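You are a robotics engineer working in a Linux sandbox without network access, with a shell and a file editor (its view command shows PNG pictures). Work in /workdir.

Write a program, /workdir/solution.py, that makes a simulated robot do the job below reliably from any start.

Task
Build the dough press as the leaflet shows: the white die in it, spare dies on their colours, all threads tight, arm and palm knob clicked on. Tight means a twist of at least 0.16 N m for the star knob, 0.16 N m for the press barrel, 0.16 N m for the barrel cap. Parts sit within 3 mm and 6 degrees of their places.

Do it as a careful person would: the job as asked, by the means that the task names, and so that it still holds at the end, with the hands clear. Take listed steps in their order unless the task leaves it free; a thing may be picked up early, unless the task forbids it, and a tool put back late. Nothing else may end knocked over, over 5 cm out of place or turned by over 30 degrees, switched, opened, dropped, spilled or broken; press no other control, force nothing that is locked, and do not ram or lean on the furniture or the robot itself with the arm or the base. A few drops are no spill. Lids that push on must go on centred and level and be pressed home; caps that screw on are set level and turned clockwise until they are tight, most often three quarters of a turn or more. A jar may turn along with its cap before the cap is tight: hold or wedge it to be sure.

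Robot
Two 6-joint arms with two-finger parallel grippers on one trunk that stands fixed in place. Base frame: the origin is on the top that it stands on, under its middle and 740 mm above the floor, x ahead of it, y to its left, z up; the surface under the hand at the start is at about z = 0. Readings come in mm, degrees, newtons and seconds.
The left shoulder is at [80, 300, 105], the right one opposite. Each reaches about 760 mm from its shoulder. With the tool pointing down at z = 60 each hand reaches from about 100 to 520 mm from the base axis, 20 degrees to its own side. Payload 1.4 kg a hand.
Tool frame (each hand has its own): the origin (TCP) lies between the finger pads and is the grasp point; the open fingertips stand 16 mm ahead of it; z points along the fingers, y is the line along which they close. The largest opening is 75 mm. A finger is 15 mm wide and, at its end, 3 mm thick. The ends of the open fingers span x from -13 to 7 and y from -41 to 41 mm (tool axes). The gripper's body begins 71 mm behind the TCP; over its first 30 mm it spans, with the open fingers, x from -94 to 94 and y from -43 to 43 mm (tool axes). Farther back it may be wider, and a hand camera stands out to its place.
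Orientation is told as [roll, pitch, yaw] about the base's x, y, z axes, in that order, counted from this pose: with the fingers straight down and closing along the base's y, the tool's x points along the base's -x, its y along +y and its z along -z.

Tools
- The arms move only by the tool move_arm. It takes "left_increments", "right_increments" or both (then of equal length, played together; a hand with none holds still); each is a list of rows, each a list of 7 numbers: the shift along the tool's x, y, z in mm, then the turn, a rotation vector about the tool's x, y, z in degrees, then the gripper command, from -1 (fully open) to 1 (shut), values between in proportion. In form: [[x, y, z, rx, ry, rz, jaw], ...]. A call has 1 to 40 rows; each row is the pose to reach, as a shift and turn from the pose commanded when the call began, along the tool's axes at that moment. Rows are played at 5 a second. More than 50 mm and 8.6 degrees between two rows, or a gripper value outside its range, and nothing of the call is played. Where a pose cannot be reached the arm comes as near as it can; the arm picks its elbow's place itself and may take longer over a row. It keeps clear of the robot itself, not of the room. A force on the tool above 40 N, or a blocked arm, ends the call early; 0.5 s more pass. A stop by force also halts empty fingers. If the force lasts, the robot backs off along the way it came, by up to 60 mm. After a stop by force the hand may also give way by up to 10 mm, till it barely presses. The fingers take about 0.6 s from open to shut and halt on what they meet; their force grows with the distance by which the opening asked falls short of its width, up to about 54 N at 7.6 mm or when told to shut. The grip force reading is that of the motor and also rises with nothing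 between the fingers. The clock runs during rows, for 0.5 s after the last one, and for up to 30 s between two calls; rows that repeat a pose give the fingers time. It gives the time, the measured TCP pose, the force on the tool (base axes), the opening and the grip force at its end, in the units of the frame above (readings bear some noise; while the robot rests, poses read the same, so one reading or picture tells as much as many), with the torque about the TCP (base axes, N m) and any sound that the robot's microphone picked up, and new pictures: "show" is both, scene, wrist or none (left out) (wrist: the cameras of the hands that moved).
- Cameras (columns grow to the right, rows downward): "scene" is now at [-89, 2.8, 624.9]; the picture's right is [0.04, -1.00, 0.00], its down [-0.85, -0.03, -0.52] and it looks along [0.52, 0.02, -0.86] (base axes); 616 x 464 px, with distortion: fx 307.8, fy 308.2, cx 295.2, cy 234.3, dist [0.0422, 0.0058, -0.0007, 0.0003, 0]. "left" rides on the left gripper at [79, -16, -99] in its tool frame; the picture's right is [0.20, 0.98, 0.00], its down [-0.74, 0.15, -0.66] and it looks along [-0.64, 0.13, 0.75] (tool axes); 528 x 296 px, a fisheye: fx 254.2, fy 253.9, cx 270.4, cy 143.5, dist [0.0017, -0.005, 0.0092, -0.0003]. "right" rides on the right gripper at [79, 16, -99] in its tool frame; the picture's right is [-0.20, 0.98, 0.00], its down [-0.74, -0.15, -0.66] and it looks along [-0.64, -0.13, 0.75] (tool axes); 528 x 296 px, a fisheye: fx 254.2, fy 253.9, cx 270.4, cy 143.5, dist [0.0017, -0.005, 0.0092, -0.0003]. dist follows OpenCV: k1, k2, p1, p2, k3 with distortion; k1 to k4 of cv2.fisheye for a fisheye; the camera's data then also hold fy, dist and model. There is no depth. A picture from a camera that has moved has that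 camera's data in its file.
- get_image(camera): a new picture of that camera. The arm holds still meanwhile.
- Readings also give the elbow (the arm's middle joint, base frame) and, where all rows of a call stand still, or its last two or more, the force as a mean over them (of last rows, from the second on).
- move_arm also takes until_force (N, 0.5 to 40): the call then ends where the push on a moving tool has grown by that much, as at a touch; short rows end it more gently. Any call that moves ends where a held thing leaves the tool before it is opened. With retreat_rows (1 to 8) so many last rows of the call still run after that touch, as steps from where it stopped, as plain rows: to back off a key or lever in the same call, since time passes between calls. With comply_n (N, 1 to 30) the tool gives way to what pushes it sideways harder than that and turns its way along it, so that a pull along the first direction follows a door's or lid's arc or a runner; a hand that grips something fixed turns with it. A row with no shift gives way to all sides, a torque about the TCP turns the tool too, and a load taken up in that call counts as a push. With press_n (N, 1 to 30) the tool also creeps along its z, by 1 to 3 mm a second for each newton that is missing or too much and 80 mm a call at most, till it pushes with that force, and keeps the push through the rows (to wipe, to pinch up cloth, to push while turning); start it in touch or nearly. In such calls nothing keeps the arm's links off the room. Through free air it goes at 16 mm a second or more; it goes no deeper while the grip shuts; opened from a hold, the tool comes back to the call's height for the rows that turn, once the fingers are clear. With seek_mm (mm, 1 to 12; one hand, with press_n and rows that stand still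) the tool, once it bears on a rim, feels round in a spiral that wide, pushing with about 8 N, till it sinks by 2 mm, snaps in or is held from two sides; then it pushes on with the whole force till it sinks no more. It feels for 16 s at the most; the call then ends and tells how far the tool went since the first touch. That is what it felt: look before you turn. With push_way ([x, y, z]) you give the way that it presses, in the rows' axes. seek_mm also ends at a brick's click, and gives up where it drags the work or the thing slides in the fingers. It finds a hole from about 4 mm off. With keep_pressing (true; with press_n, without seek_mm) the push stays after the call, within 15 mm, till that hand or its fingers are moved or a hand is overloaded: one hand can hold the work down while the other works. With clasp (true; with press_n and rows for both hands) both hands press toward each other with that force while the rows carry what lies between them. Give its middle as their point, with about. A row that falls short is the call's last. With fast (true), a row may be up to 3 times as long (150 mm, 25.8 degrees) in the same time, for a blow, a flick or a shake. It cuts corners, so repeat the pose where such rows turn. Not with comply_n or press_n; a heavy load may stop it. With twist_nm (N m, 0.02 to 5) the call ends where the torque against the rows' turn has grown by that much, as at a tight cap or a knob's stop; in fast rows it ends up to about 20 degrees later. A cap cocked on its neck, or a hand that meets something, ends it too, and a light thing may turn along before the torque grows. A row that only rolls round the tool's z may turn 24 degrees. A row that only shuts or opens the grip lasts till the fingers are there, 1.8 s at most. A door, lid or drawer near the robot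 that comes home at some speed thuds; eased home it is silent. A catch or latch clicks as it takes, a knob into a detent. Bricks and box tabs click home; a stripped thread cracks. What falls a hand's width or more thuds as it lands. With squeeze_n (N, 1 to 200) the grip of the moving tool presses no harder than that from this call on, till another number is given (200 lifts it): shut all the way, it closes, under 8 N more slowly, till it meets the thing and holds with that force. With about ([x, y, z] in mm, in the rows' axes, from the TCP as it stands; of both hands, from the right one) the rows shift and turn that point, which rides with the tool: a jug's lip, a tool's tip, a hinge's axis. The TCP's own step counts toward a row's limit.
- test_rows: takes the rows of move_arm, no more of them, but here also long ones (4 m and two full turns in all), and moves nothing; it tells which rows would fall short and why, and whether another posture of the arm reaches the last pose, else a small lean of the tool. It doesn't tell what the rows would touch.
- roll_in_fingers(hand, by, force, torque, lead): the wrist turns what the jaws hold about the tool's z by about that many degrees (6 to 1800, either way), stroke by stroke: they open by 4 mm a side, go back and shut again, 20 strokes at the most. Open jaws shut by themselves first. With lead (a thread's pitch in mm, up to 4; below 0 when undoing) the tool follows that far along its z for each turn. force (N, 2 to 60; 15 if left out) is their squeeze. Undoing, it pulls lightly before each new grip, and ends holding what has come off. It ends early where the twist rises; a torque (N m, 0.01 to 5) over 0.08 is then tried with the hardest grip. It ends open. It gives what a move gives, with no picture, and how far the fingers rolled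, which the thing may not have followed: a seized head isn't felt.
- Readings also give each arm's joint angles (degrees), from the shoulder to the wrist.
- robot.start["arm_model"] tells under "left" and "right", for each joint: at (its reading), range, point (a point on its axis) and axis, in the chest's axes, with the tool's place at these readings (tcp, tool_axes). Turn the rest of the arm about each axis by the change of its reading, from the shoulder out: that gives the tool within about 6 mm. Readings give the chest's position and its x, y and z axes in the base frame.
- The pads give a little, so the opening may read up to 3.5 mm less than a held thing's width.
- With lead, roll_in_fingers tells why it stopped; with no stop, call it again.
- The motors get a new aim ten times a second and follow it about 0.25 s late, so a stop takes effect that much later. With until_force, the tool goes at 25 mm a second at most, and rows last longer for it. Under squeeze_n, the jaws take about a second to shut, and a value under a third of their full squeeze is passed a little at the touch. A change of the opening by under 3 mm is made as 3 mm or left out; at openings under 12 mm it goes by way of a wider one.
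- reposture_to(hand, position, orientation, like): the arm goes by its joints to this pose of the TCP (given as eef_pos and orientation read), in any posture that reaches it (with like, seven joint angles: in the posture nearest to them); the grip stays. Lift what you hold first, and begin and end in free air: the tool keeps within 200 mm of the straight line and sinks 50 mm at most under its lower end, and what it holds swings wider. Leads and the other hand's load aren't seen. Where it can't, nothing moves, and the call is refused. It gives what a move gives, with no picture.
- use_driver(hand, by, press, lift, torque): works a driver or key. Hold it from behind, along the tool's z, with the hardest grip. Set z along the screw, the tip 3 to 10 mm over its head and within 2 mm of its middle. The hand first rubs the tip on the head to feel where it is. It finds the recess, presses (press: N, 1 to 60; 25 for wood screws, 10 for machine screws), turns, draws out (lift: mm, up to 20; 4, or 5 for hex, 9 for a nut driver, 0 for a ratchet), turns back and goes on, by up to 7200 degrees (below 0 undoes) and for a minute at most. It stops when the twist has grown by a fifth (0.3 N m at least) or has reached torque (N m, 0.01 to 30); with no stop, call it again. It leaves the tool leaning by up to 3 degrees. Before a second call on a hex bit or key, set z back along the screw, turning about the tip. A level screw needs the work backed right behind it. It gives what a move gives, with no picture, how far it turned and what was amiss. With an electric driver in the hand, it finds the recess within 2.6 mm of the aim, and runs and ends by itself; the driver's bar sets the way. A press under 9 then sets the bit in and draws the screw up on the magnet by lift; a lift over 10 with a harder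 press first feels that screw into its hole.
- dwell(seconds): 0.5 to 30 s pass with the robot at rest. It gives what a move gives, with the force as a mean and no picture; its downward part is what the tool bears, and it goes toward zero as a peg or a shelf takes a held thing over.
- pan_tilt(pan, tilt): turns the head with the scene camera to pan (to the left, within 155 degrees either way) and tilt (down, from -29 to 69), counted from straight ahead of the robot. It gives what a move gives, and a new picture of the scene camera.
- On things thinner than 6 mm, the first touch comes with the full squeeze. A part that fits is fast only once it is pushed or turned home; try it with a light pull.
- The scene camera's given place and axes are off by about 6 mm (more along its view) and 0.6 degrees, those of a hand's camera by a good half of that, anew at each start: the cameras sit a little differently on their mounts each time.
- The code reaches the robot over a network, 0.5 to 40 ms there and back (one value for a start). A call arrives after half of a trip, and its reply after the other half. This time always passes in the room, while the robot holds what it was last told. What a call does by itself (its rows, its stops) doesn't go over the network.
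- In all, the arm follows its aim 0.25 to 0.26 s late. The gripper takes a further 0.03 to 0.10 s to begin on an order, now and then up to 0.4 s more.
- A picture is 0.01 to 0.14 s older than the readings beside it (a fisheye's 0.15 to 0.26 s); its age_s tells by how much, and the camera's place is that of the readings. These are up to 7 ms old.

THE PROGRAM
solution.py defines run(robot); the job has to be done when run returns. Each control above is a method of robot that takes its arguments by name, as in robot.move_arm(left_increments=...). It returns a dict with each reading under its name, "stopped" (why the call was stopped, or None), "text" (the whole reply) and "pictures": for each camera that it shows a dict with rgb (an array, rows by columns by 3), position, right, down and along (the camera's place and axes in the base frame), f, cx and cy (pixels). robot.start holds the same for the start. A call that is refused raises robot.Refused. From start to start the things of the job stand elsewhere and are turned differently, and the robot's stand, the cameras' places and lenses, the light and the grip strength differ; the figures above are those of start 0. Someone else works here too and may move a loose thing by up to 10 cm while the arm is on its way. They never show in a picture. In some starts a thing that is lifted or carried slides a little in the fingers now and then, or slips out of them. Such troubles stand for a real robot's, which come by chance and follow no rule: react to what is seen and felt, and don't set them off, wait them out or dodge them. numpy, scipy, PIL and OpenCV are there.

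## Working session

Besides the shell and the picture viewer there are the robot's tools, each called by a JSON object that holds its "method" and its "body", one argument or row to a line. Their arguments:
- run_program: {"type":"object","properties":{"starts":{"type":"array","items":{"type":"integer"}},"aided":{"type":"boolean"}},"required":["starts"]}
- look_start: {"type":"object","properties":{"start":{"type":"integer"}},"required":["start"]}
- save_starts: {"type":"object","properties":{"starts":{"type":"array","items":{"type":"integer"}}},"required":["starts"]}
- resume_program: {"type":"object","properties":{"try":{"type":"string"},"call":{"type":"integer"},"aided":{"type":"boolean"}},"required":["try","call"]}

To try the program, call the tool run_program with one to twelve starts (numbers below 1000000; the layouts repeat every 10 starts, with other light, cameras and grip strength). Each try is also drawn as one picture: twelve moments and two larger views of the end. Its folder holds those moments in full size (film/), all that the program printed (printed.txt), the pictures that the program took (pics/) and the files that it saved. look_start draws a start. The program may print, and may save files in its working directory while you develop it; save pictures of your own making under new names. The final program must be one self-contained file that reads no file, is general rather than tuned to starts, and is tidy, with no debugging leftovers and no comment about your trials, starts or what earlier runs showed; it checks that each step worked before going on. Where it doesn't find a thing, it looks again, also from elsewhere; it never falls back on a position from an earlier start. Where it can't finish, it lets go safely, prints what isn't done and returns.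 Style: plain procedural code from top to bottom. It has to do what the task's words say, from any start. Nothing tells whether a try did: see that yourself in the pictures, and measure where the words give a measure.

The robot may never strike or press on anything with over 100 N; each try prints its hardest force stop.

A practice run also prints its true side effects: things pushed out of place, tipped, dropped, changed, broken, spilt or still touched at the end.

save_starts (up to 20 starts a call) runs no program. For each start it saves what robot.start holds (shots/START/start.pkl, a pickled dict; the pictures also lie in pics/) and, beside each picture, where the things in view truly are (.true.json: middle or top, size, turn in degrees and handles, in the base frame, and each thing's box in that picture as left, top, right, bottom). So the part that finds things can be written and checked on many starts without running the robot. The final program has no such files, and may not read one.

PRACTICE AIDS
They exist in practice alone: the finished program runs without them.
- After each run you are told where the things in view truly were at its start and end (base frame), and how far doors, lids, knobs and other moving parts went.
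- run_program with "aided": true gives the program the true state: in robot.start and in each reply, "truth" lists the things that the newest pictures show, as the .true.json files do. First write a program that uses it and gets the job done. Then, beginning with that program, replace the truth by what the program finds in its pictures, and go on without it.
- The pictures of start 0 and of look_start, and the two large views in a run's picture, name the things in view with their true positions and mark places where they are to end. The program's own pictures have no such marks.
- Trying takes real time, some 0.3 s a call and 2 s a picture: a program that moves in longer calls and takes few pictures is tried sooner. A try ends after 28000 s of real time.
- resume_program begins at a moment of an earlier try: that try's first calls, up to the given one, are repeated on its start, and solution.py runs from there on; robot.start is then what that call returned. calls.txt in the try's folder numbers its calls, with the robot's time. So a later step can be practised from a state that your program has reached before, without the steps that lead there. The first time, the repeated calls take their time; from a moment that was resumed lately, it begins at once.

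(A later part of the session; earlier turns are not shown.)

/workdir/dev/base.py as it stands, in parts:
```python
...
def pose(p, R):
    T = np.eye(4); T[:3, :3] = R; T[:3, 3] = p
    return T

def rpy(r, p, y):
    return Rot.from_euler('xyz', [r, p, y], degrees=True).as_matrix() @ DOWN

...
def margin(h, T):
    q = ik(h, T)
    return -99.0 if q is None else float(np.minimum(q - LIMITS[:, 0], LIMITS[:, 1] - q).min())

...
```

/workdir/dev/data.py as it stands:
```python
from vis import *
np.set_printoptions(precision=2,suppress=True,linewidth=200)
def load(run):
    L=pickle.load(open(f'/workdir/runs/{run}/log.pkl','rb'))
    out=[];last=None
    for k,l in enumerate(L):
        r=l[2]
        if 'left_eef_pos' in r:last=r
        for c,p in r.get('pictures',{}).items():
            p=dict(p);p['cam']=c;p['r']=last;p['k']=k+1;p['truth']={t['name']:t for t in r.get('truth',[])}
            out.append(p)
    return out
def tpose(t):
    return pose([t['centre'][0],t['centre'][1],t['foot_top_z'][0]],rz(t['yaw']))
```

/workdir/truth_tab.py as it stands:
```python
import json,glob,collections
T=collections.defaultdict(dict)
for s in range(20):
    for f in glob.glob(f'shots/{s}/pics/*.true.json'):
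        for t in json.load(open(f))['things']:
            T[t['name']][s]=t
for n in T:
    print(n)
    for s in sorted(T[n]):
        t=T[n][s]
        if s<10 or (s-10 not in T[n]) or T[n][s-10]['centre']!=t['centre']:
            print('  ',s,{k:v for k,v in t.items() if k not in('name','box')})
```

```bash
cd /workdir; python3 truth_tab.py | head -170; ls start0/pics shots/0 shots/0/pics pics
```

```text
dough press stand
   0 {'centre': [238.0, 96.0, 60.0], 'size': [270.0, 150.0, 120.0], 'yaw': -88.0, 'tilt': 0, 'foot_top_z': [0.0, 120.0]}
   1 {'centre': [233.0, 76.0, 60.0], 'size': [270.0, 150.0, 120.0], 'yaw': -90.0, 'tilt': 0, 'foot_top_z': [0.0, 120.0]}
   2 {'centre': [282.0, 236.0, 60.0], 'size': [270.0, 150.0, 120.0], 'yaw': -90.0, 'tilt': 0, 'foot_top_z': [0.0, 120.0]}
   3 {'centre': [283.0, 92.0, 60.0], 'size': [270.0, 150.0, 120.0], 'yaw': -88.0, 'tilt': 0, 'foot_top_z': [0.0, 120.0]}
   4 {'centre': [285.0, 93.0, 60.0], 'size': [270.0, 150.0, 120.0], 'yaw': -94.0, 'tilt': 0, 'foot_top_z': [0.0, 120.0]}
   5 {'centre': [234.0, 90.0, 60.0], 'size': [270.0, 150.0, 120.0], 'yaw': -88.0, 'tilt': 0, 'foot_top_z': [0.0, 120.0]}
   6 {'centre': [295.0, 87.0, 60.0], 'size': [270.0, 150.0, 120.0], 'yaw': -90.0, 'tilt': 0, 'foot_top_z': [0.0, 120.0]}
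   7 {'centre': [212.0, 98.0, 60.0], 'size': [270.0, 150.0, 120.0], 'yaw': -86.0, 'tilt': 0, 'foot_top_z': [0.0, 120.0]}
   8 {'centre': [225.0, 99.0, 60.0], 'size': [270.0, 150.0, 120.0], 'yaw': -89.0, 'tilt': 0, 'foot_top_z': [0.0, 120.0]}
   9 {'centre': [295.0, 87.0, 60.0], 'size': [270.0, 150.0, 120.0], 'yaw': -90.0, 'tilt': 0, 'foot_top_z': [0.0, 120.0]}
green press die
   0 {'centre': [331.0, 491.0, 14.0], 'size': [46.0, 46.0, 12.0], 'yaw': -66.0, 'tilt': 0, 'foot_top_z': [8.0, 20.0]}
   1 {'centre': [274.0, 502.0, 14.0], 'size': [46.0, 46.0, 12.0], 'yaw': 163.0, 'tilt': 0, 'foot_top_z': [8.0, 20.0]}
   2 {'centre': [417.0, 593.0, 14.0], 'size': [46.0, 46.0, 12.0], 'yaw': 107.0, 'tilt': 0, 'foot_top_z': [8.0, 20.0]}
   3 {'centre': [593.0, 360.0, 7.0], 'size': [46.0, 46.0, 12.0], 'yaw': -98.0, 'tilt': 1, 'foot_top_z': [0.0, 13.0]}
   4 {'centre': [521.0, 532.0, 6.0], 'size': [46.0, 46.0, 12.0], 'yaw': 6.0, 'tilt': 0, 'foot_top_z': [0.0, 12.0]}
   5 {'centre': [371.0, 299.0, 14.0], 'size': [46.0, 46.0, 12.0], 'yaw': -97.0, 'tilt': 0, 'foot_top_z': [8.0, 20.0]}
   6 {'centre': [500.0, 358.0, 6.0], 'size': [46.0, 46.0, 12.0], 'yaw': -180.0, 'tilt': 0, 'foot_top_z': [0.0, 12.0]}
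   7 {'centre': [298.0, 314.0, 14.0], 'size': [46.0, 46.0, 12.0], 'yaw': -1.0, 'tilt': 0, 'foot_top_z': [8.0, 20.0]}
   8 {'centre': [536.0, 373.0, 7.0], 'size': [46.0, 46.0, 12.0], 'yaw': -10.0, 'tilt': 2, 'foot_top_z': [0.0, 13.0]}
   9 {'centre': [395.0, 380.0, 14.0], 'size': [46.0, 46.0, 12.0], 'yaw': 148.0, 'tilt': 0, 'foot_top_z': [8.0, 20.0]}
white press die
   0 {'centre': [462.0, 448.0, 6.0], 'size': [46.0, 46.0, 12.0], 'yaw': -173.0, 'tilt': 0, 'foot_top_z': [0.0, 12.0]}
   1 {'centre': [361.0, 187.0, 6.0], 'size': [46.0, 46.0, 12.0], 'yaw': -29.0, 'tilt': 0, 'foot_top_z': [0.0, 12.0]}
   2 {'centre': [414.0, 258.0, 6.0], 'size': [46.0, 46.0, 12.0], 'yaw': 117.0, 'tilt': 0, 'foot_top_z': [0.0, 12.0]}
   3 {'centre': [513.0, 376.0, 6.0], 'size': [46.0, 46.0, 12.0], 'yaw': -136.0, 'tilt': 0, 'foot_top_z': [0.0, 12.0]}
   4 {'centre': [422.0, 181.0, 6.0], 'size': [46.0, 46.0, 12.0], 'yaw': 116.0, 'tilt': 0, 'foot_top_z': [0.0, 12.0]}
   5 {'centre': [299.0, 308.0, 14.0], 'size': [46.0, 46.0, 12.0], 'yaw': -6.0, 'tilt': 0, 'foot_top_z': [8.0, 20.0]}
   7 {'centre': [340.0, 379.0, 14.0], 'size': [46.0, 46.0, 12.0], 'yaw': 180.0, 'tilt': 0, 'foot_top_z': [8.0, 20.0]}
   8 {'centre': [425.0, 395.0, 6.0], 'size': [46.0, 46.0, 12.0], 'yaw': 105.0, 'tilt': 0, 'foot_top_z': [0.0, 12.0]}
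   9 {'centre': [484.0, 347.0, 6.0], 'size': [46.0, 46.0, 12.0], 'yaw': -8.0, 'tilt': 0, 'foot_top_z': [0.0, 12.0]}
red press die
   0 {'centre': [363.0, 167.0, 6.0], 'size': [46.0, 46.0, 12.0], 'yaw': -2.0, 'tilt': 0, 'foot_top_z': [0.0, 12.0]}
   1 {'centre': [349.0, 378.0, 14.0], 'size': [46.0, 46.0, 12.0], 'yaw': 107.0, 'tilt': 0, 'foot_top_z': [8.0, 20.0]}
   2 {'centre': [435.0, 426.0, 13.0], 'size': [46.0, 46.0, 12.0], 'yaw': -138.0, 'tilt': 19, 'foot_top_z': [-3.0, 29.0]}
   3 {'centre': [412.0, 139.0, 6.0], 'size': [46.0, 46.0, 12.0], 'yaw': -67.0, 'tilt': 0, 'foot_top_z': [0.0, 12.0]}
   4 {'centre': [453.0, 400.0, 10.0], 'size': [46.0, 46.0, 12.0], 'yaw': 170.0, 'tilt': 12, 'foot_top_z': [-1.0, 22.0]}
   5 {'centre': [368.0, 199.0, 6.0], 'size': [46.0, 46.0, 12.0], 'yaw': 155.0, 'tilt': 0, 'foot_top_z': [0.0, 12.0]}
   6 {'centre': [356.0, 276.0, 14.0], 'size': [46.0, 46.0, 12.0], 'yaw': -72.0, 'tilt': 0, 'foot_top_z': [8.0, 20.0]}
   7 {'centre': [259.0, 484.0, 14.0], 'size': [46.0, 46.0, 12.0], 'yaw': 94.0, 'tilt': 0, 'foot_top_z': [8.0, 20.0]}
   8 {'centre': [413.0, 569.0, 6.0], 'size': [46.0, 46.0, 12.0], 'yaw': -165.0, 'tilt': 0, 'foot_top_z': [0.0, 12.0]}
   9 {'centre': [380.0, 262.0, 14.0], 'size': [46.0, 46.0, 12.0], 'yaw': 87.0, 'tilt': 0, 'foot_top_z': [8.0, 20.0]}
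blue press die
   0 {'centre': [377.0, 312.0, 14.0], 'size': [46.0, 46.0, 12.0], 'yaw': 180.0, 'tilt': 0, 'foot_top_z': [8.0, 20.0]}
   1 {'centre': [508.0, 375.0, 7.0], 'size': [46.0, 46.0, 12.0], 'yaw': -45.0, 'tilt': 2, 'foot_top_z': [0.0, 14.0]}
   2 {'centre': [357.0, 679.0, 14.0], 'size': [46.0, 46.0, 12.0], 'yaw': 100.0, 'tilt': 0, 'foot_top_z': [8.0, 20.0]}
   3 {'centre': [325.0, 604.0, 6.0], 'size': [46.0, 46.0, 12.0], 'yaw': 25.0, 'tilt': 0, 'foot_top_z': [0.0, 12.0]}
   4 {'centre': [306.0, 479.0, 14.0], 'size': [46.0, 46.0, 12.0], 'yaw': -99.0, 'tilt': 0, 'foot_top_z': [8.0, 20.0]}
   5 {'centre': [270.0, 605.0, 6.0], 'size': [46.0, 46.0, 12.0], 'yaw': -56.0, 'tilt': 0, 'foot_top_z': [0.0, 12.0]}
   6 {'centre': [458.0, 578.0, 6.0], 'size': [46.0, 46.0, 12.0], 'yaw': 143.0, 'tilt': 0, 'foot_top_z': [0.0, 12.0]}
   7 {'centre': [369.0, 550.0, 6.0], 'size': [46.0, 46.0, 12.0], 'yaw': -37.0, 'tilt': 0, 'foot_top_z': [0.0, 12.0]}
   8 {'centre': [237.0, 564.0, 6.0], 'size': [46.0, 46.0, 12.0], 'yaw': -79.0, 'tilt': 0, 'foot_top_z': [0.0, 12.0]}
   9 {'centre': [573.0, 349.0, 6.0], 'size': [46.0, 46.0, 12.0], 'yaw': -129.0, 'tilt': 0, 'foot_top_z': [0.0, 12.0]}
yellow press die
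   0 {'centre': [260.0, 379.0, 14.0], 'size': [46.0, 46.0, 12.0], 'yaw': -180.0, 'tilt': 0, 'foot_top_z': [8.0, 20.0]}
   1 {'centre': [260.0, 379.0, 14.0], 'size': [46.0, 46.0, 12.0], 'yaw': -180.0, 'tilt': 0, 'foot_top_z': [8.0, 20.0]}
   2 {'centre': [311.0, 554.0, 14.0], 'size': [46.0, 46.0, 12.0], 'yaw': -179.0, 'tilt': 0, 'foot_top_z': [8.0, 20.0]}
   3 {'centre': [310.0, 379.0, 14.0], 'size': [46.0, 46.0, 12.0], 'yaw': -180.0, 'tilt': 0, 'foot_top_z': [8.0, 20.0]}
   4 {'centre': [310.0, 379.0, 14.0], 'size': [46.0, 46.0, 12.0], 'yaw': -180.0, 'tilt': 0, 'foot_top_z': [8.0, 20.0]}
   5 {'centre': [260.0, 379.0, 14.0], 'size': [46.0, 46.0, 12.0], 'yaw': -180.0, 'tilt': 0, 'foot_top_z': [8.0, 20.0]}
   6 {'centre': [310.0, 379.0, 14.0], 'size': [46.0, 46.0, 12.0], 'yaw': -180.0, 'tilt': 0, 'foot_top_z': [8.0, 20.0]}
   7 {'centre': [260.0, 379.0, 14.0], 'size': [46.0, 46.0, 12.0], 'yaw': 180.0, 'tilt': 0, 'foot_top_z': [8.0, 20.0]}
   8 {'centre': [260.0, 379.0, 14.0], 'size': [46.0, 46.0, 12.0], 'yaw': 180.0, 'tilt': 0, 'foot_top_z': [8.0, 20.0]}
   9 {'centre': [310.0, 379.0, 14.0], 'size': [46.0, 46.0, 12.0], 'yaw': -180.0, 'tilt': 0, 'foot_top_z': [8.0, 20.0]}
steel drip cup
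   0 {'centre': [180.0, 439.0, 25.0], 'size': [52.0, 52.0, 34.0], 'yaw': -180.0, 'tilt': 0, 'foot_top_z': [8.0, 42.0]}
   1 {'centre': [417.0, 588.0, 17.0], 'size': [52.0, 52.0, 34.0], 'yaw': 47.0, 'tilt': 0, 'foot_top_z': [0.0, 34.0]}
   2 {'centre': [230.0, 613.0, 25.0], 'size': [52.0, 52.0, 34.0], 'yaw': -179.0, 'tilt': 0, 'foot_top_z': [8.0, 42.0]}
   3 {'centre': [309.0, 470.0, 25.0], 'size': [52.0, 52.0, 34.0], 'yaw': 27.0, 'tilt': 0, 'foot_top_z': [8.0, 42.0]}
   4 {'centre': [230.0, 439.0, 25.0], 'size': [52.0, 52.0, 34.0], 'yaw': -180.0, 'tilt': 0, 'foot_top_z': [8.0, 42.0]}
   5 {'centre': [514.0, 406.0, 17.0], 'size': [52.0, 52.0, 34.0], 'yaw': -99.0, 'tilt': 0, 'foot_top_z': [0.0, 34.0]}
   6 {'centre': [221.0, 596.0, 17.0], 'size': [52.0, 52.0, 34.0], 'yaw': -82.0, 'tilt': 0, 'foot_top_z': [0.0, 34.0]}
   7 {'centre': [464.0, 396.0, 17.0], 'size': [52.0, 52.0, 34.0], 'yaw': 133.0, 'tilt': 0, 'foot_top_z': [0.0, 34.0]}
   8 {'centre': [180.0, 439.0, 25.0], 'size': [52.0, 52.0, 34.0], 'yaw': 180.0, 'tilt': 0, 'foot_top_z': [8.0, 42.0]}
   9 {'centre': [380.0, 534.0, 17.0], 'size': [52.0, 52.0, 34.0], 'yaw': -20.0, 'tilt': 0, 'foot_top_z': [0.0, 34.0]}
cleaning pin
   0 {'centre': [183.0, 297.0, 39.0], 'size': [13.0, 13.0, 61.0], 'yaw': -180.0, 'tilt': 0, 'foot_top_z': [9.0, 70.0]}
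   1 {'centre': [183.0, 297.0, 39.0], 'size': [13.0, 13.0, 61.0], 'yaw': -180.0, 'tilt': 0, 'foot_top_z': [9.0, 70.0]}
   2 {'centre': [235.0, 472.0, 39.0], 'size': [13.0, 13.0, 61.0], 'yaw': -179.0, 'tilt': 0, 'foot_top_z': [9.0, 70.0]}
   3 {'centre': [233.0, 297.0, 39.0], 'size': [13.0, 13.0, 61.0], 'yaw': -180.0, 'tilt': 0, 'foot_top_z': [9.0, 70.0]}
   4 {'centre': [233.0, 297.0, 39.0], 'size': [13.0, 13.0, 61.0], 'yaw': -180.0, 'tilt': 0, 'foot_top_z': [9.0, 70.0]}
   5 {'centre': [183.0, 297.0, 39.0], 'size': [13.0, 13.0, 61.0], 'yaw': -180.0, 'tilt': 0, 'foot_top_z': [9.0, 70.0]}
   6 {'centre': [233.0, 297.0, 39.0], 'size': [13.0, 13.0, 61.0], 'yaw': -180.0, 'tilt': 0, 'foot_top_z': [9.0, 70.0]}
   7 {'centre': [183.0, 297.0, 39.0], 'size': [13.0, 13.0, 61.0], 'yaw': 180.0, 'tilt': 0, 'foot_top_z': [9.0, 70.0]}
   8 {'centre': [183.0, 297.0, 39.0], 'size': [13.0, 13.0, 61.0], 'yaw': 180.0, 'tilt': 0, 'foot_top_z': [9.0, 70.0]}
   9 {'centre': [233.0, 297.0, 39.0], 'size': [13.0, 13.0, 61.0], 'yaw': -180.0, 'tilt': 0, 'foot_top_z': [9.0, 70.0]}
press plunger
   0 {'centre': [151.0, -258.0, 66.0], 'size': [46.0, 46.0, 115.0], 'yaw': -74.0, 'tilt': 0, 'foot_top_z': [8.0, 123.0]}
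   1 {'centre': [368.0, -33.0, 58.0], 'size': [46.0, 46.0, 115.0], 'yaw': -30.0, 'tilt': 0, 'foot_top_z': [0.0, 115.0]}
   2 {'centre': [492.0, -34.0, 58.0], 'size': [46.0, 46.0, 115.0], 'yaw': -36.0, 'tilt': 0, 'foot_top_z': [0.0, 115.0]}
   3 {'centre': [222.0, -165.0, 66.0], 'size': [46.0, 46.0, 115.0], 'yaw': -56.0, 'tilt': 0, 'foot_top_z': [8.0, 123.0]}
   4 {'centre': [155.0, -258.0, 58.0], 'size': [46.0, 46.0, 115.0], 'yaw': -173.0, 'tilt': 0, 'foot_top_z': [0.0, 115.0]}
   5 {'centre': [170.0, -392.0, 58.0], 'size': [46.0, 46.0, 115.0], 'yaw': -109.0, 'tilt': 0, 'foot_top_z': [0.0, 115.0]}
   6 {'centre': [550.0, -234.0, 58.0], 'size': [46.0, 46.0, 115.0], 'yaw': 79.0, 'tilt': 0, 'foot_top_z': [0.0, 115.0]}
   7 {'centre': [206.0, -102.0, 66.0], 'size': [46.0, 46.0, 115.0], 'yaw': -106.0, 'tilt': 0, 'foot_top_z': [8.0, 123.0]}
   8 {'centre': [302.0, -404.0, 58.0], 'size': [46.0, 46.0, 115.0], 'yaw': -141.0, 'tilt': 0, 'foot_top_z': [0.0, 115.0]}
   9 {'centre': [205.0, -330.0, 66.0], 'size': [46.0, 46.0, 115.0], 'yaw': -153.0, 'tilt': 0, 'foot_top_z': [8.0, 123.0]}
press arm
   0 {'centre': [333.0, -152.0, 18.0], 'size': [139.0, 66.0, 20.0], 'yaw': -86.0, 'tilt': 0, 'foot_top_z': [8.0, 28.0]}
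   1 {'centre': [283.0, -128.0, 18.0], 'size': [139.0, 66.0, 20.0], 'yaw': -13.0, 'tilt': 0, 'foot_top_z': [8.0, 28.0]}
   2 {'centre': [434.0, 90.0, 16.0], 'size': [139.0, 66.0, 20.0], 'yaw': 89.0, 'tilt': 5, 'foot_top_z': [0.0, 32.0]}
   3 {'centre': [337.0, -149.0, 18.0], 'size': [139.0, 66.0, 20.0], 'yaw': -67.0, 'tilt': 0, 'foot_top_z': [8.0, 28.0]}
   4 {'centre': [480.0, -382.0, 10.0], 'size': [139.0, 66.0, 20.0], 'yaw': -179.0, 'tilt': 0, 'foot_top_z': [0.0, 20.0]}
   5 {'centre': [336.0, -250.0, 18.0], 'size': [139.0, 66.0, 20.0], 'yaw': 22.0, 'tilt': 0, 'foot_top_z': [8.0, 28.0]}
   6 {'centre': [355.0, -98.0, 18.0], 'size': [139.0, 66.0, 20.0], 'yaw': -3.0, 'tilt': 0, 'foot_top_z': [8.0, 28.0]}
   7 {'centre': [355.0, -142.0, 18.0], 'size': [139.0, 66.0, 20.0], 'yaw': 64.0, 'tilt': 0, 'foot_top_z': [8.0, 28.0]}
   8 {'centre': [427.0, -177.0, 16.0], 'size': [139.0, 66.0, 20.0], 'yaw': 3.0, 'tilt': 5, 'foot_top_z': [0.0, 32.0]}
   9 {'centre': [424.0, -163.0, 18.0], 'size': [139.0, 66.0, 20.0], 'yaw': -84.0, 'tilt': 0, 'foot_top_z': [8.0, 28.0]}
star knob
   0 {'centre': [426.0, -310.0, 10.0], 'size': [36.0, 36.0, 19.0], 'yaw': 154.0, 'tilt': 0, 'foot_top_z': [0.0, 19.0]}
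   1 {'centre': [1.0, -123.0, 10.0], 'size': [36.0, 36.0, 19.0], 'yaw': 173.0, 'tilt': 0, 'foot_top_z': [0.0, 19.0]}
   2 {'centre': [195.0, -32.0, 18.0], 'size': [36.0, 36.0, 19.0], 'yaw': -20.0, 'tilt': 0, 'foot_top_z': [8.0, 27.0]}
   3 {'centre': [198.0, -239.0, 18.0], 'size': [36.0, 36.0, 19.0], 'yaw': -86.0, 'tilt': 0, 'foot_top_z': [8.0, 27.0]}
   4 {'centre': [263.0, -404.0, 10.0], 'size': [36.0, 36.0, 19.0], 'yaw': -126.0, 'tilt': 0, 'foot_top_z': [0.0, 19.0]}
   5 {'centre': [207.0, -289.0, 18.0], 'size': [36.0, 36.0, 19.0], 'yaw': -152.0, 'tilt': 0, 'foot_top_z': [8.0, 27.0]}
   6 {'centre': [424.0, -5.0, 10.0], 'size': [36.0, 36.0, 19.0], 'yaw': 57.0, 'tilt': 0, 'foot_top_z': [0.0, 19.0]}
   7 {'centre': [247.0, -309.0, 18.0], 'size': [36.0, 36.0, 19.0], 'yaw': -160.0, 'tilt': 0, 'foot_top_z': [8.0, 27.0]}
   8 {'centre': [420.0, -269.0, 13.0], 'size': [36.0, 36.0, 19.0], 'yaw': 124.0, 'tilt': 29, 'foot_top_z': [-8.0, 33.0]}
   9 {'centre': [138.0, -15.0, 10.0], 'size': [36.0, 36.0, 19.0], 'yaw': -107.0, 'tilt': 0, 'foot_top_z': [0.0, 19.0]}
press barrel
   0 {'centre': [245.0, -115.0, 51.0], 'size': [60.0, 60.0, 85.0], 'yaw': -176.0, 'tilt': 0, 'foot_top_z': [8.0, 93.0]}
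   1 {'centre': [398.0, -435.0, 29.0], 'size': [60.0, 60.0, 85.0], 'yaw': -47.0, 'tilt': 93, 'foot_top_z': [-8.0, 65.0]}
   2 {'centre': [365.0, -61.0, 37.0], 'size': [60.0, 60.0, 85.0], 'yaw': -166.0, 'tilt': 93, 'foot_top_z': [5.0, 69.0]}
   3 {'centre': [286.0, -414.0, 29.0], 'size': [60.0, 60.0, 85.0], 'yaw': 22.0, 'tilt': 93, 'foot_top_z': [-7.0, 64.0]}
   4 {'centre': [391.0, -122.0, 37.0], 'size': [60.0, 60.0, 85.0], 'yaw': 73.0, 'tilt': 93, 'foot_top_z': [5.0, 69.0]}
   5 {'centre': [-8.0, -152.0, 29.0], 'size': [60.0, 60.0, 85.0], 'yaw': 13.0, 'tilt': 93, 'foot_top_z': [-3.0, 61.0]}
   6 {'centre': [461.0, -370.0, 29.0], 'size': [60.0, 60.0, 85.0], 'yaw': 78.0, 'tilt': 93, 'foot_top_z': [-3.0, 61.0]}
   7 {'centre': [448.0, -379.0, 29.0], 'size': [60.0, 60.0, 85.0], 'yaw': 121.0, 'tilt': 93, 'foot_top_z': [-11.0, 68.0]}
   8 {'centre': [298.0, -143.0, 37.0], 'size': [60.0, 60.0, 85.0], 'yaw': -65.0, 'tilt': 93, 'foot_top_z': [5.0, 69.0]}
   9 {'centre': [201.0, -110.0, 36.0], 'size': [60.0, 60.0, 85.0], 'yaw': 118.0, 'tilt': 93, 'foot_top_z': [4.0, 69.0]}
barrel cap
   0 {'centre': [194.0, -407.0, 8.0], 'size': [60.0, 60.0, 16.0], 'yaw': 175.0, 'tilt': 0, 'foot_top_z': [0.0, 16.0]}
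   1 {'centre': [159.0, -403.0, 8.0], 'size': [60.0, 60.0, 16.0], 'yaw': -2.0, 'tilt': 0, 'foot_top_z': [0.0, 16.0]}
   2 {'centre': [377.0, -242.0, 8.0], 'size': [60.0, 60.0, 16.0], 'yaw': -129.0, 'tilt': 0, 'foot_top_z': [0.0, 16.0]}
   3 {'centre': [544.0, -305.0, 8.0], 'size': [60.0, 60.0, 16.0], 'yaw': -142.0, 'tilt': 0, 'foot_top_z': [0.0, 16.0]}
   4 {'centre': [203.0, -162.0, 16.0], 'size': [60.0, 60.0, 16.0], 'yaw': 148.0, 'tilt': 0, 'foot_top_z': [8.0, 24.0]}
   5 {'centre': [346.0, -414.0, 8.0], 'size': [60.0, 60.0, 16.0], 'yaw': -28.0, 'tilt': 0, 'foot_top_z': [0.0, 16.0]}
   6 {'centre': [384.0, -246.0, 16.0], 'size': [60.0, 60.0, 16.0], 'yaw': -159.0, 'tilt': 0, 'foot_top_z': [8.0, 24.0]}
   7 {'centre': [90.0, -145.0, 8.0], 'size': [60.0, 60.0, 16.0], 'yaw': -179.0, 'tilt': 0, 'foot_top_z': [0.0, 16.0]}
   8 {'centre': [131.0, -150.0, 13.0], 'size': [60.0, 60.0, 16.0], 'yaw': -69.0, 'tilt': 9, 'foot_top_z': [-1.0, 26.0]}
   9 {'centre': [426.0, -8.0, 8.0], 'size': [60.0, 60.0, 16.0], 'yaw': 98.0, 'tilt': 0, 'foot_top_z': [0.0, 16.0]}
palm knob
   0 {'centre': [170.0, -137.0, 25.0], 'size': [40.0, 40.0, 34.0], 'yaw': -160.0, 'tilt': 0, 'foot_top_z': [8.0, 42.0]}
   1 {'centre': [92.0, -57.0, 17.0], 'size': [40.0, 40.0, 34.0], 'yaw': -101.0, 'tilt': 0, 'foot_top_z': [0.0, 34.0]}
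   2 {'centre': [427.0, -135.0, 25.0], 'size': [40.0, 40.0, 34.0], 'yaw': -170.0, 'tilt': 0, 'foot_top_z': [8.0, 42.0]}
   3 {'centre': [497.0, -195.0, 17.0], 'size': [40.0, 40.0, 34.0], 'yaw': 1.0, 'tilt': 0, 'foot_top_z': [0.0, 34.0]}
   4 {'centre': [500.0, -193.0, 17.0], 'size': [40.0, 40.0, 34.0], 'yaw': -153.0, 'tilt': 0, 'foot_top_z': [0.0, 34.0]}
   5 {'centre': [265.0, -374.0, 17.0], 'size': [40.0, 40.0, 34.0], 'yaw': -110.0, 'tilt': 0, 'foot_top_z': [0.0, 34.0]}
   6 {'centre': [149.0, -313.0, 17.0], 'size': [40.0, 40.0, 34.0], 'yaw': -112.0, 'tilt': 0, 'foot_top_z': [0.0, 34.0]}
   7 {'centre': [157.0, -317.0, 25.0], 'size': [40.0, 40.0, 34.0], 'yaw': -160.0, 'tilt': 0, 'foot_top_z': [8.0, 42.0]}
   8 {'centre': [372.0, -18.0, 17.0], 'size': [40.0, 40.0, 34.0], 'yaw': 97.0, 'tilt': 0, 'foot_top_z': [0.0, 34.0]}
   9 {'centre': [495.0, -372.0, 17.0], 'size': [40.0, 40.0, 34.0], 'yaw': 77.0, 'tilt': 0, 'foot_top_z': [0.0, 34.0]}
die board
   0 {'centre': [260.0, 379.0, 15.0], 'size': [250.0, 250.0, 30.0], 'yaw': -90.0, 'tilt': 0, 'foot_top_z': [0.0, 30.0]}
   1 {'centre': [260.0, 379.0, 15.0], 'size': [250.0, 250.0, 30.0], 'yaw': -90.0, 'tilt': 0, 'foot_top_z': [0.0, 30.0]}
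   3 {'centre': [310.0, 379.0, 15.0], 'size': [250.0, 250.0, 30.0], 'yaw': -90.0, 'tilt': 0, 'foot_top_z': [0.0, 30.0]}
   4 {'centre': [310.0, 379.0, 15.0], 'size': [250.0, 250.0, 30.0], 'yaw': -90.0, 'tilt': 0, 'foot_top_z': [0.0, 30.0]}
   5 {'centre': [260.0, 379.0, 15.0], 'size': [250.0, 250.0, 30.0], 'yaw': -90.0, 'tilt': 0, 'foot_top_z': [0.0, 30.0]}
   6 {'centre': [310.0, 379.0, 15.0], 'size': [250.0, 250.0, 30.0], 'yaw': -90.0, 'tilt': 0, 'foot_top_z': [0.0, 30.0]}
   7 {'centre': [260.0, 379.0, 15.0], 'size': [250.0, 250.0, 30.0], 'yaw': -90.0, 'tilt': 0, 'foot_top_z': [0.0, 30.0]}
   8 {'centre': [260.0, 379.0, 15.0], 'size': [250.0, 250.0, 30.0], 'yaw': -90.0, 'tilt': 0, 'foot_top_z': [0.0, 30.0]}
   9 {'centre': [310.0, 379.0, 15.0], 'size': [250.0, 250.0, 30.0], 'yaw': -90.0, 'tilt': 0, 'foot_top_z': [0.0, 30.0]}
dough press leaflet
   0 {'centre': [530.0, 125.0, 133.0], 'size': [420.0, 193.0, 265.0], 'yaw': -90.0, 'tilt': 0, 'foot_top_z': [0.0, 265.0]}
   2 {'centre': [586.0, 248.0, 133.0], 'size': [420.0, 193.0, 265.0], 'yaw': -90.0, 'tilt': 0, 'foot_top_z': [0.0, 265.0]}
   6 {'centre': [580.0, 87.0, 133.0], 'size': [420.0, 193.0, 265.0], 'yaw': -90.0, 'tilt': 0, 'foot_top_z': [0.0, 265.0]}
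   11 {'centre': [529.0, 97.0, 133.0], 'size': [420.0, 193.0, 265.0], 'yaw': -89.0, 'tilt': 0, 'foot_top_z': [0.0, 265.0]}
press parts board
   1 {'centre': [260.0, -206.0, 4.0], 'size': [250.0, 250.0, 8.0], 'yaw': -90.0, 'tilt': 0, 'foot_top_z': [0.0, 8.0]}
pics:
a.png
b.png
c.png
m0.png
m1.png
m2.png

shots/0:
pics
start.pkl

shots/0/pics:
000_left.json
000_left.png
000_left.true.json
000_right.json
000_right.png
000_right.true.json
000_scene.json
000_scene.png
000_scene.true.json

start0/pics:
000_left.json
000_left.png
000_right.json
000_right.png
000_scene.json
000_scene.png
```

View /workdir/start0/pics/000_scene.png

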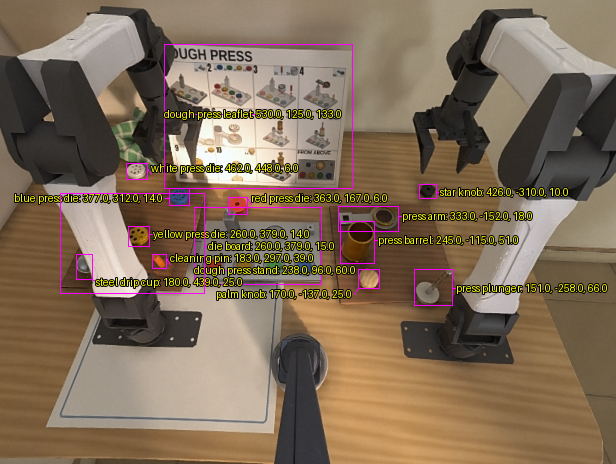

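```bash
cd /workdir; ls runs/004_start3/pics | grep png | tr '\n' ' '; cat dev/mont.py; python3 dev/mont.py pics/a.png 3 1 1 runs/004_start3/pics/{004,015,017,020,022,026,028,036,037,040}_*t.png; cat runs/004_start3/calls.txt | head -20
```

```text
000_left.png 000_right.png 000_scene.png 004_right.png 005_right.png 007_right.png 008_right.png 009_right.png 010_right.png 012_right.png 013_right.png 014_right.png 015_right.png 017_right.png 018_right.png 019_right.png 021_right.png 022_right.png 023_right.png 025_right.png 026_right.png 027_right.png 028_right.png 030_right.png 031_right.png 033_right.png 034_right.png 035_right.png 037_right.png 038_right.png 039_right.png 040_left.png 042_left.png 043_left.png 044_left.png 045_left.png 046_left.png 048_left.png 049_left.png 050_left.png 051_left.png 052_left.png 054_left.png 055_left.png 056_left.png 057_left.png 059_left.png 060_left.png 061_left.png import sys, cv2, numpy as np
def mont(ims, out, cols=2, scale=1.0, flip=False, labels=None):
    a=[]
    for k,i in enumerate(ims):
        lab=None
        if isinstance(i,str): lab=i.split('/')[-1][:-4]; i=cv2.imread(i)
        if labels: lab=labels[k]
        if flip and i.shape[0]<400: i=i[::-1,::-1]
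        i=cv2.resize(np.ascontiguousarray(i),None,fx=scale,fy=scale,interpolation=cv2.INTER_CUBIC if scale>1 else cv2.INTER_AREA)
        if lab: cv2.putText(i,lab,(3,14),0,0.5,(255,0,255),1)
        a.append(i)
    H=max(i.shape[0] for i in a);W=max(i.shape[1] for i in a)
    a=[np.pad(i,((0,H-i.shape[0]),(0,W-i.shape[1]),(0,0))) for i in a]
    while len(a)%cols:a.append(a[0]*0)
    cv2.imwrite(out,np.vstack([np.hstack(a[k:k+cols]) for k in range(0,len(a),cols)]))
if __name__=='__main__':
    mont(sys.argv[5:],sys.argv[1],int(sys.argv[2]),float(sys.argv[3]),int(sys.argv[4]))
1 0.0 s test_rows
2 0.9 s reposture_to
3 1.8 s reposture_to
4 4.3 s move_arm
5 6.1 s move_arm
6 7.2 s move_arm
7 8.7 s move_arm
8 10.8 s move_arm
9 12.8 s move_arm
10 13.9 s move_arm
11 15.1 s move_arm
12 16.8 s move_arm
13 18.1 s move_arm
14 19.5 s move_arm
15 21.0 s move_arm
16 24.2 s move_arm
17 26.9 s move_arm
18 28.5 s move_arm
19 29.8 s move_arm
20 31.4 s move_arm[ WARN:0@0.024] global loadsave.cpp:275 findDecoder imread_('runs/004_start3/pics/020_*t.png'): can't open/read file: check file path/integrity
Traceback (most recent call last):
  File "/workdir/dev/mont.py", line 17, in <module>
    mont(sys.argv[5:],sys.argv[1],int(sys.argv[2]),float(sys.argv[3]),int(sys.argv[4]))
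    ~~~~^^^^^^^^^^^^^^^^^^^^^^^^^^^^^^^^^^^^^^^^^^^^^^^^^^^^^^^^^^^^^^^^^^^^^^^^^^^^^^^
  File "/workdir/dev/mont.py", line 8, in mont
    if flip and i.shape[0]<400: i=i[::-1,::-1]
                ^^^^^^^
AttributeError: 'NoneType' object has no attribute 'shape'
```

View /workdir/pics/a.png

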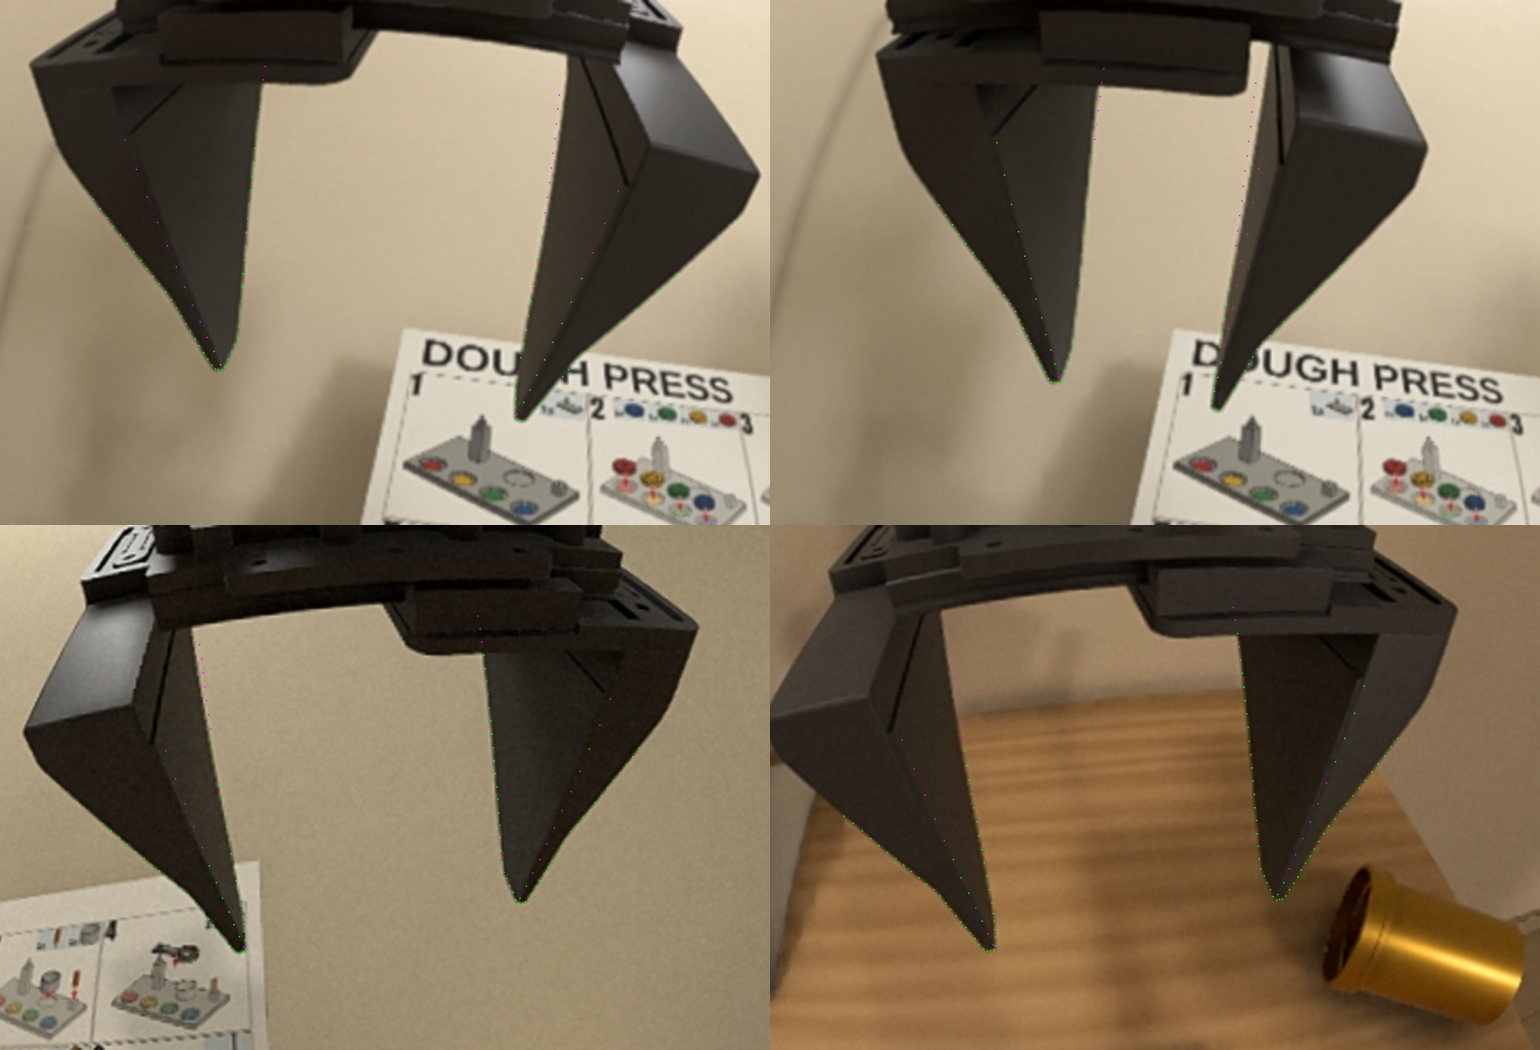

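```bash
cd /workdir; python3 dev/mont.py pics/a.png 3 1 1 runs/004_start3/pics/{004,017,021,027,035,037,042,044,048,052,055,060}_*t.png
```

```text
(no output)
```

View /workdir/pics/a.png

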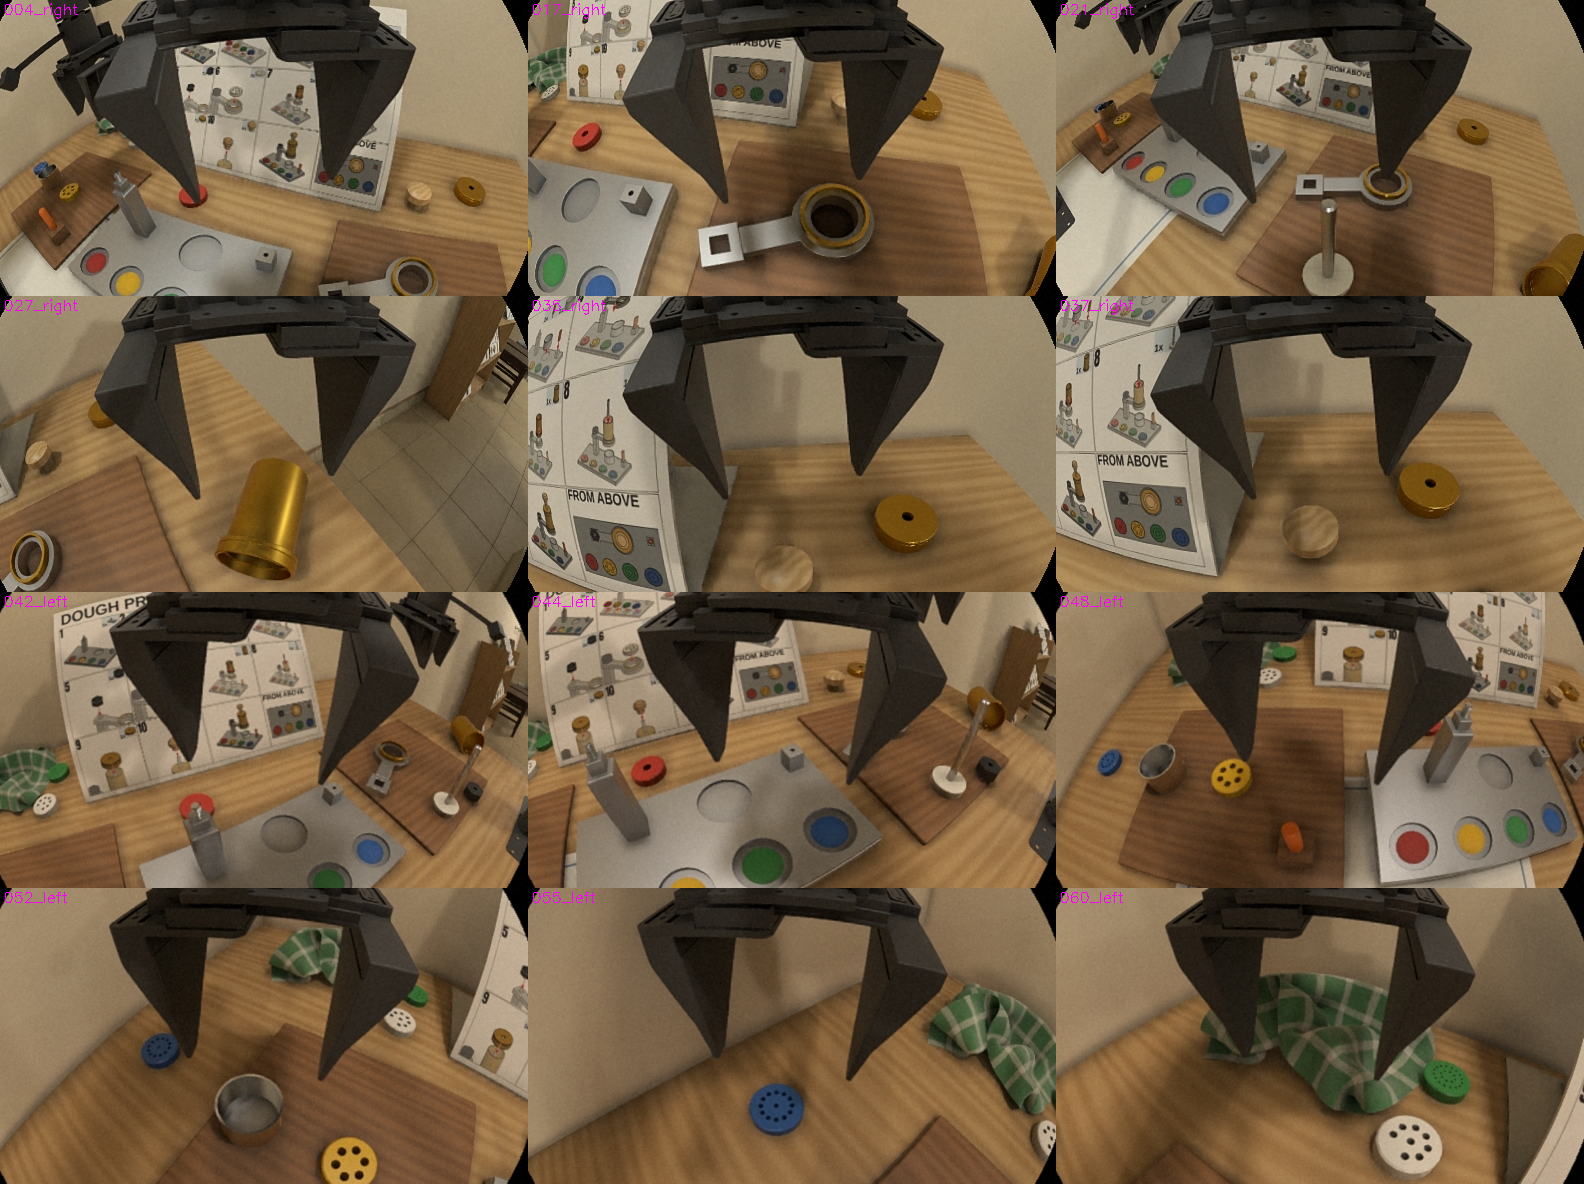

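```bash
cd /workdir/dev; cat > t2.py <<'E'
from data import *
L=pickle.load(open('../runs/005_start15/log.pkl','rb'))
l=L[12];print(l[0],{k:v for k,v in l[2].items() if k not in('pictures','truth','text')});print(l[2]['text'][:1500])
l=L[13];print(l[0],l[2]['text'][:600]);print({k:v for k,v in list(l[2]['pictures'].values())[0].items() if k!='rgb'})
import collections
d=collections.defaultdict(list)
for l in L:d[l[0]].append(l[3])
print({k:(len(v),round(np.mean(v),2)) for k,v in d.items()})
print([(len(list(l[1].values())[0]),round(l[3],2)) for l in L if l[0]=='move_arm'][50:80])
for tilt in (0,10,20,30,40):
    print(tilt,[(r,max([z for z in range(0,400,5) if margin('left',pose([60+r,300,z],rpy(0,-tilt,0)))>2] or [-1])) for r in (130,160,200,250,275,320,365,420,460,500,550,600)])
L=pickle.load(open('../runs/004_start3/log.pkl','rb'))
for l in L:
    if l[2].get('stopped'):print(l[2]['stopped'],l[2]['text'][:700])
E
python3 t2.py
```

```text
get_image {'stopped': None, 'taken': ''}
taken
move_arm time: 10.7
left_eef_pos: [189.9, 104.6, 137.5]
left_orientation: [0.5, -7.2, -35.7]
left_wrist_force: [-3.3, 1.4, -2.3]
left_mean force: [-2.64, 2.37, -2.66]
left_wrist_torque: [0.02, 0.05, -0.05]
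left_opening: 75.0
left_grip_force: 0.1
left_joint angles: [54.9, -5.2, 0.0, 105.8, 72.7, 92.8, 19.1]
left_elbow: [58.0, 303.0, 368.0]
right_eef_pos: [379.7, -295.8, 162.7]
right_orientation: [0.7, -9.8, -0.1]
right_wrist_force: [2.5, 2.7, 1.9]
right_mean force: [2.45, 1.19, 3.11]
right_wrist_torque: [0.08, 0.09, 0.0]
right_opening: 75.0
right_grip_force: 0.1
right_joint angles: [0.4, 11.7, 0.0, 82.1Traceback (most recent call last):
  File "/workdir/dev/t2.py", line 4, in <module>
    l=L[13];print(l[0],l[2]['text'][:600]);print({k:v for k,v in list(l[2]['pictures'].values())[0].items() if k!='rgb'})
                                                                 ~~~~~~~~~~~~~~~~~~~~~~~~~~~~~~~^^^
IndexError: list index out of range
```

```bash
cd /workdir/dev; cat > t2.py <<'E'
from data import *
L=pickle.load(open('../runs/005_start15/log.pkl','rb'))
print(list(L[13][2]))
l=L[12];print({k:v for k,v in list(l[2]['pictures'].values())[0].items() if k!='rgb'})
import collections
d=collections.defaultdict(list)
for l in L:d[l[0]].append(l[3])
print({k:(len(v),round(np.mean(v),2)) for k,v in d.items()})
print([(len(list(l[1].values())[0]),round(l[3],2)) for l in L if l[0]=='move_arm'][50:80])
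for tilt in (0,10,20,30,40):
    print(tilt,[(r,max([z for z in range(0,400,5) if margin('left',pose([60+r,300,z],rpy(0,-tilt,0)))>2] or [-1])) for r in (130,160,200,250,275,320,365,420,460,500,550,600)])
L=pickle.load(open('../runs/004_start3/log.pkl','rb'))
for l in L:
    if l[2].get('stopped'):print(l[2]['stopped'],l[2]['text'][:100], l[2]['text'][-400:])
E
python3 t2.py
```

```text
['stopped', 'text', 'time', 'left_eef_pos', 'left_orientation', 'left_wrist_force', 'left_mean force', 'left_wrist_torque', 'left_opening', 'left_grip_force', 'left_joint angles', 'left_elbow', 'right_eef_pos', 'right_orientation', 'right_wrist_force', 'right_mean force', 'right_wrist_torque', 'right_opening', 'right_grip_force', 'right_joint angles', 'right_elbow', "left joints allow a turn about the tool's z of", 'chest position', 'chest axes', 'head pan, tilt', 'truth', 'pictures']
{'position': array([ 96.3, 142.2, 226.7]), 'right': array([ 0.46,  0.89, -0.02]), 'down': array([ 0.6 , -0.29,  0.75]), 'along': array([ 0.66, -0.35, -0.67]), 'f': 254.2, 'cx': 270.4, 'cy': 143.5, 'fy': 253.9, 'dist': array([ 0.  , -0.01,  0.01, -0.  ]), 'model': 'fisheye', 'age_s': 0.204}
{'reposture_to': (2, np.float64(0.86)), 'move_arm': (96, np.float64(1.76)), 'get_image': (97, np.float64(1.36)), 'dwell': (3, np.float64(1.28))}
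[(4, 1.53), (4, 1.55), (4, 1.54), (4, 1.43), (4, 1.25), (4, 1.4), (6, 2.02), (6, 1.72), (12, 3.28), (5, 1.65), (7, 1.99), (8, 2.58), (7, 2.12), (9, 1.92), (9, 2.57), (6, 1.96), (7, 2.04), (10, 2.76), (9, 2.57), (7, 2.09), (6, 1.92), (7, 1.79), (6, 2.08), (11, 2.0), (9, 1.71), (8, 2.25), (7, 2.22), (7, 2.15), (6, 1.91), (8, 1.56)]
0 [(130, 150), (160, 160), (200, 170), (250, 170), (275, 165), (320, 150), (365, 130), (420, 80), (460, 25), (500, -1), (550, -1), (600, -1)]
10 [(130, 175), (160, 190), (200, 200), (250, 210), (275, 205), (320, 200), (365, 185), (420, 150), (460, 110), (500, 45), (550, -1), (600, -1)]
20 [(130, 205), (160, 220), (200, 240), (250, 250), (275, 250), (320, 250), (365, 235), (420, 210), (460, 180), (500, 130), (550, 25), (600, -1)]
30 [(130, 240), (160, 260), (200, 280), (250, 295), (275, 295), (320, 295), (365, 290), (420, 265), (460, 240), (500, 200), (550, 130), (600, 5)]
40 [(130, 280), (160, 305), (200, 325), (250, 340), (275, 345), (320, 345), (365, 340), (420, 320), (460, 295), (500, 260), (550, 205), (600, 125)]
stopped in row 2 (left hand): the arm was blocked (forearm on something outside); the commanded pose is now the measured one time: 70.1
left_eef_pos: [325.6, 590.7, 93.9]
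left_orientation: [0.6, -0.3, 47.1]
left_wrist_force:  132.9, -300.1, 364.0]
left joints allow a turn about the tool's z of: [120.0, -120.0]
the left forearm leant on something, up to 38 N
chest position: [0.2, 0.1, 105.2]
chest axes: [[1.0, 0.0, 0.0], [0.0, 1.0, 0.0], [0.0, 0.0, 1.0]]
head pan, tilt: [1.2, 57.4]
stops so far: 1
stopped in row 2 (left hand): the arm was blocked (forearm on something outside); the commanded pose is now the measured one
```

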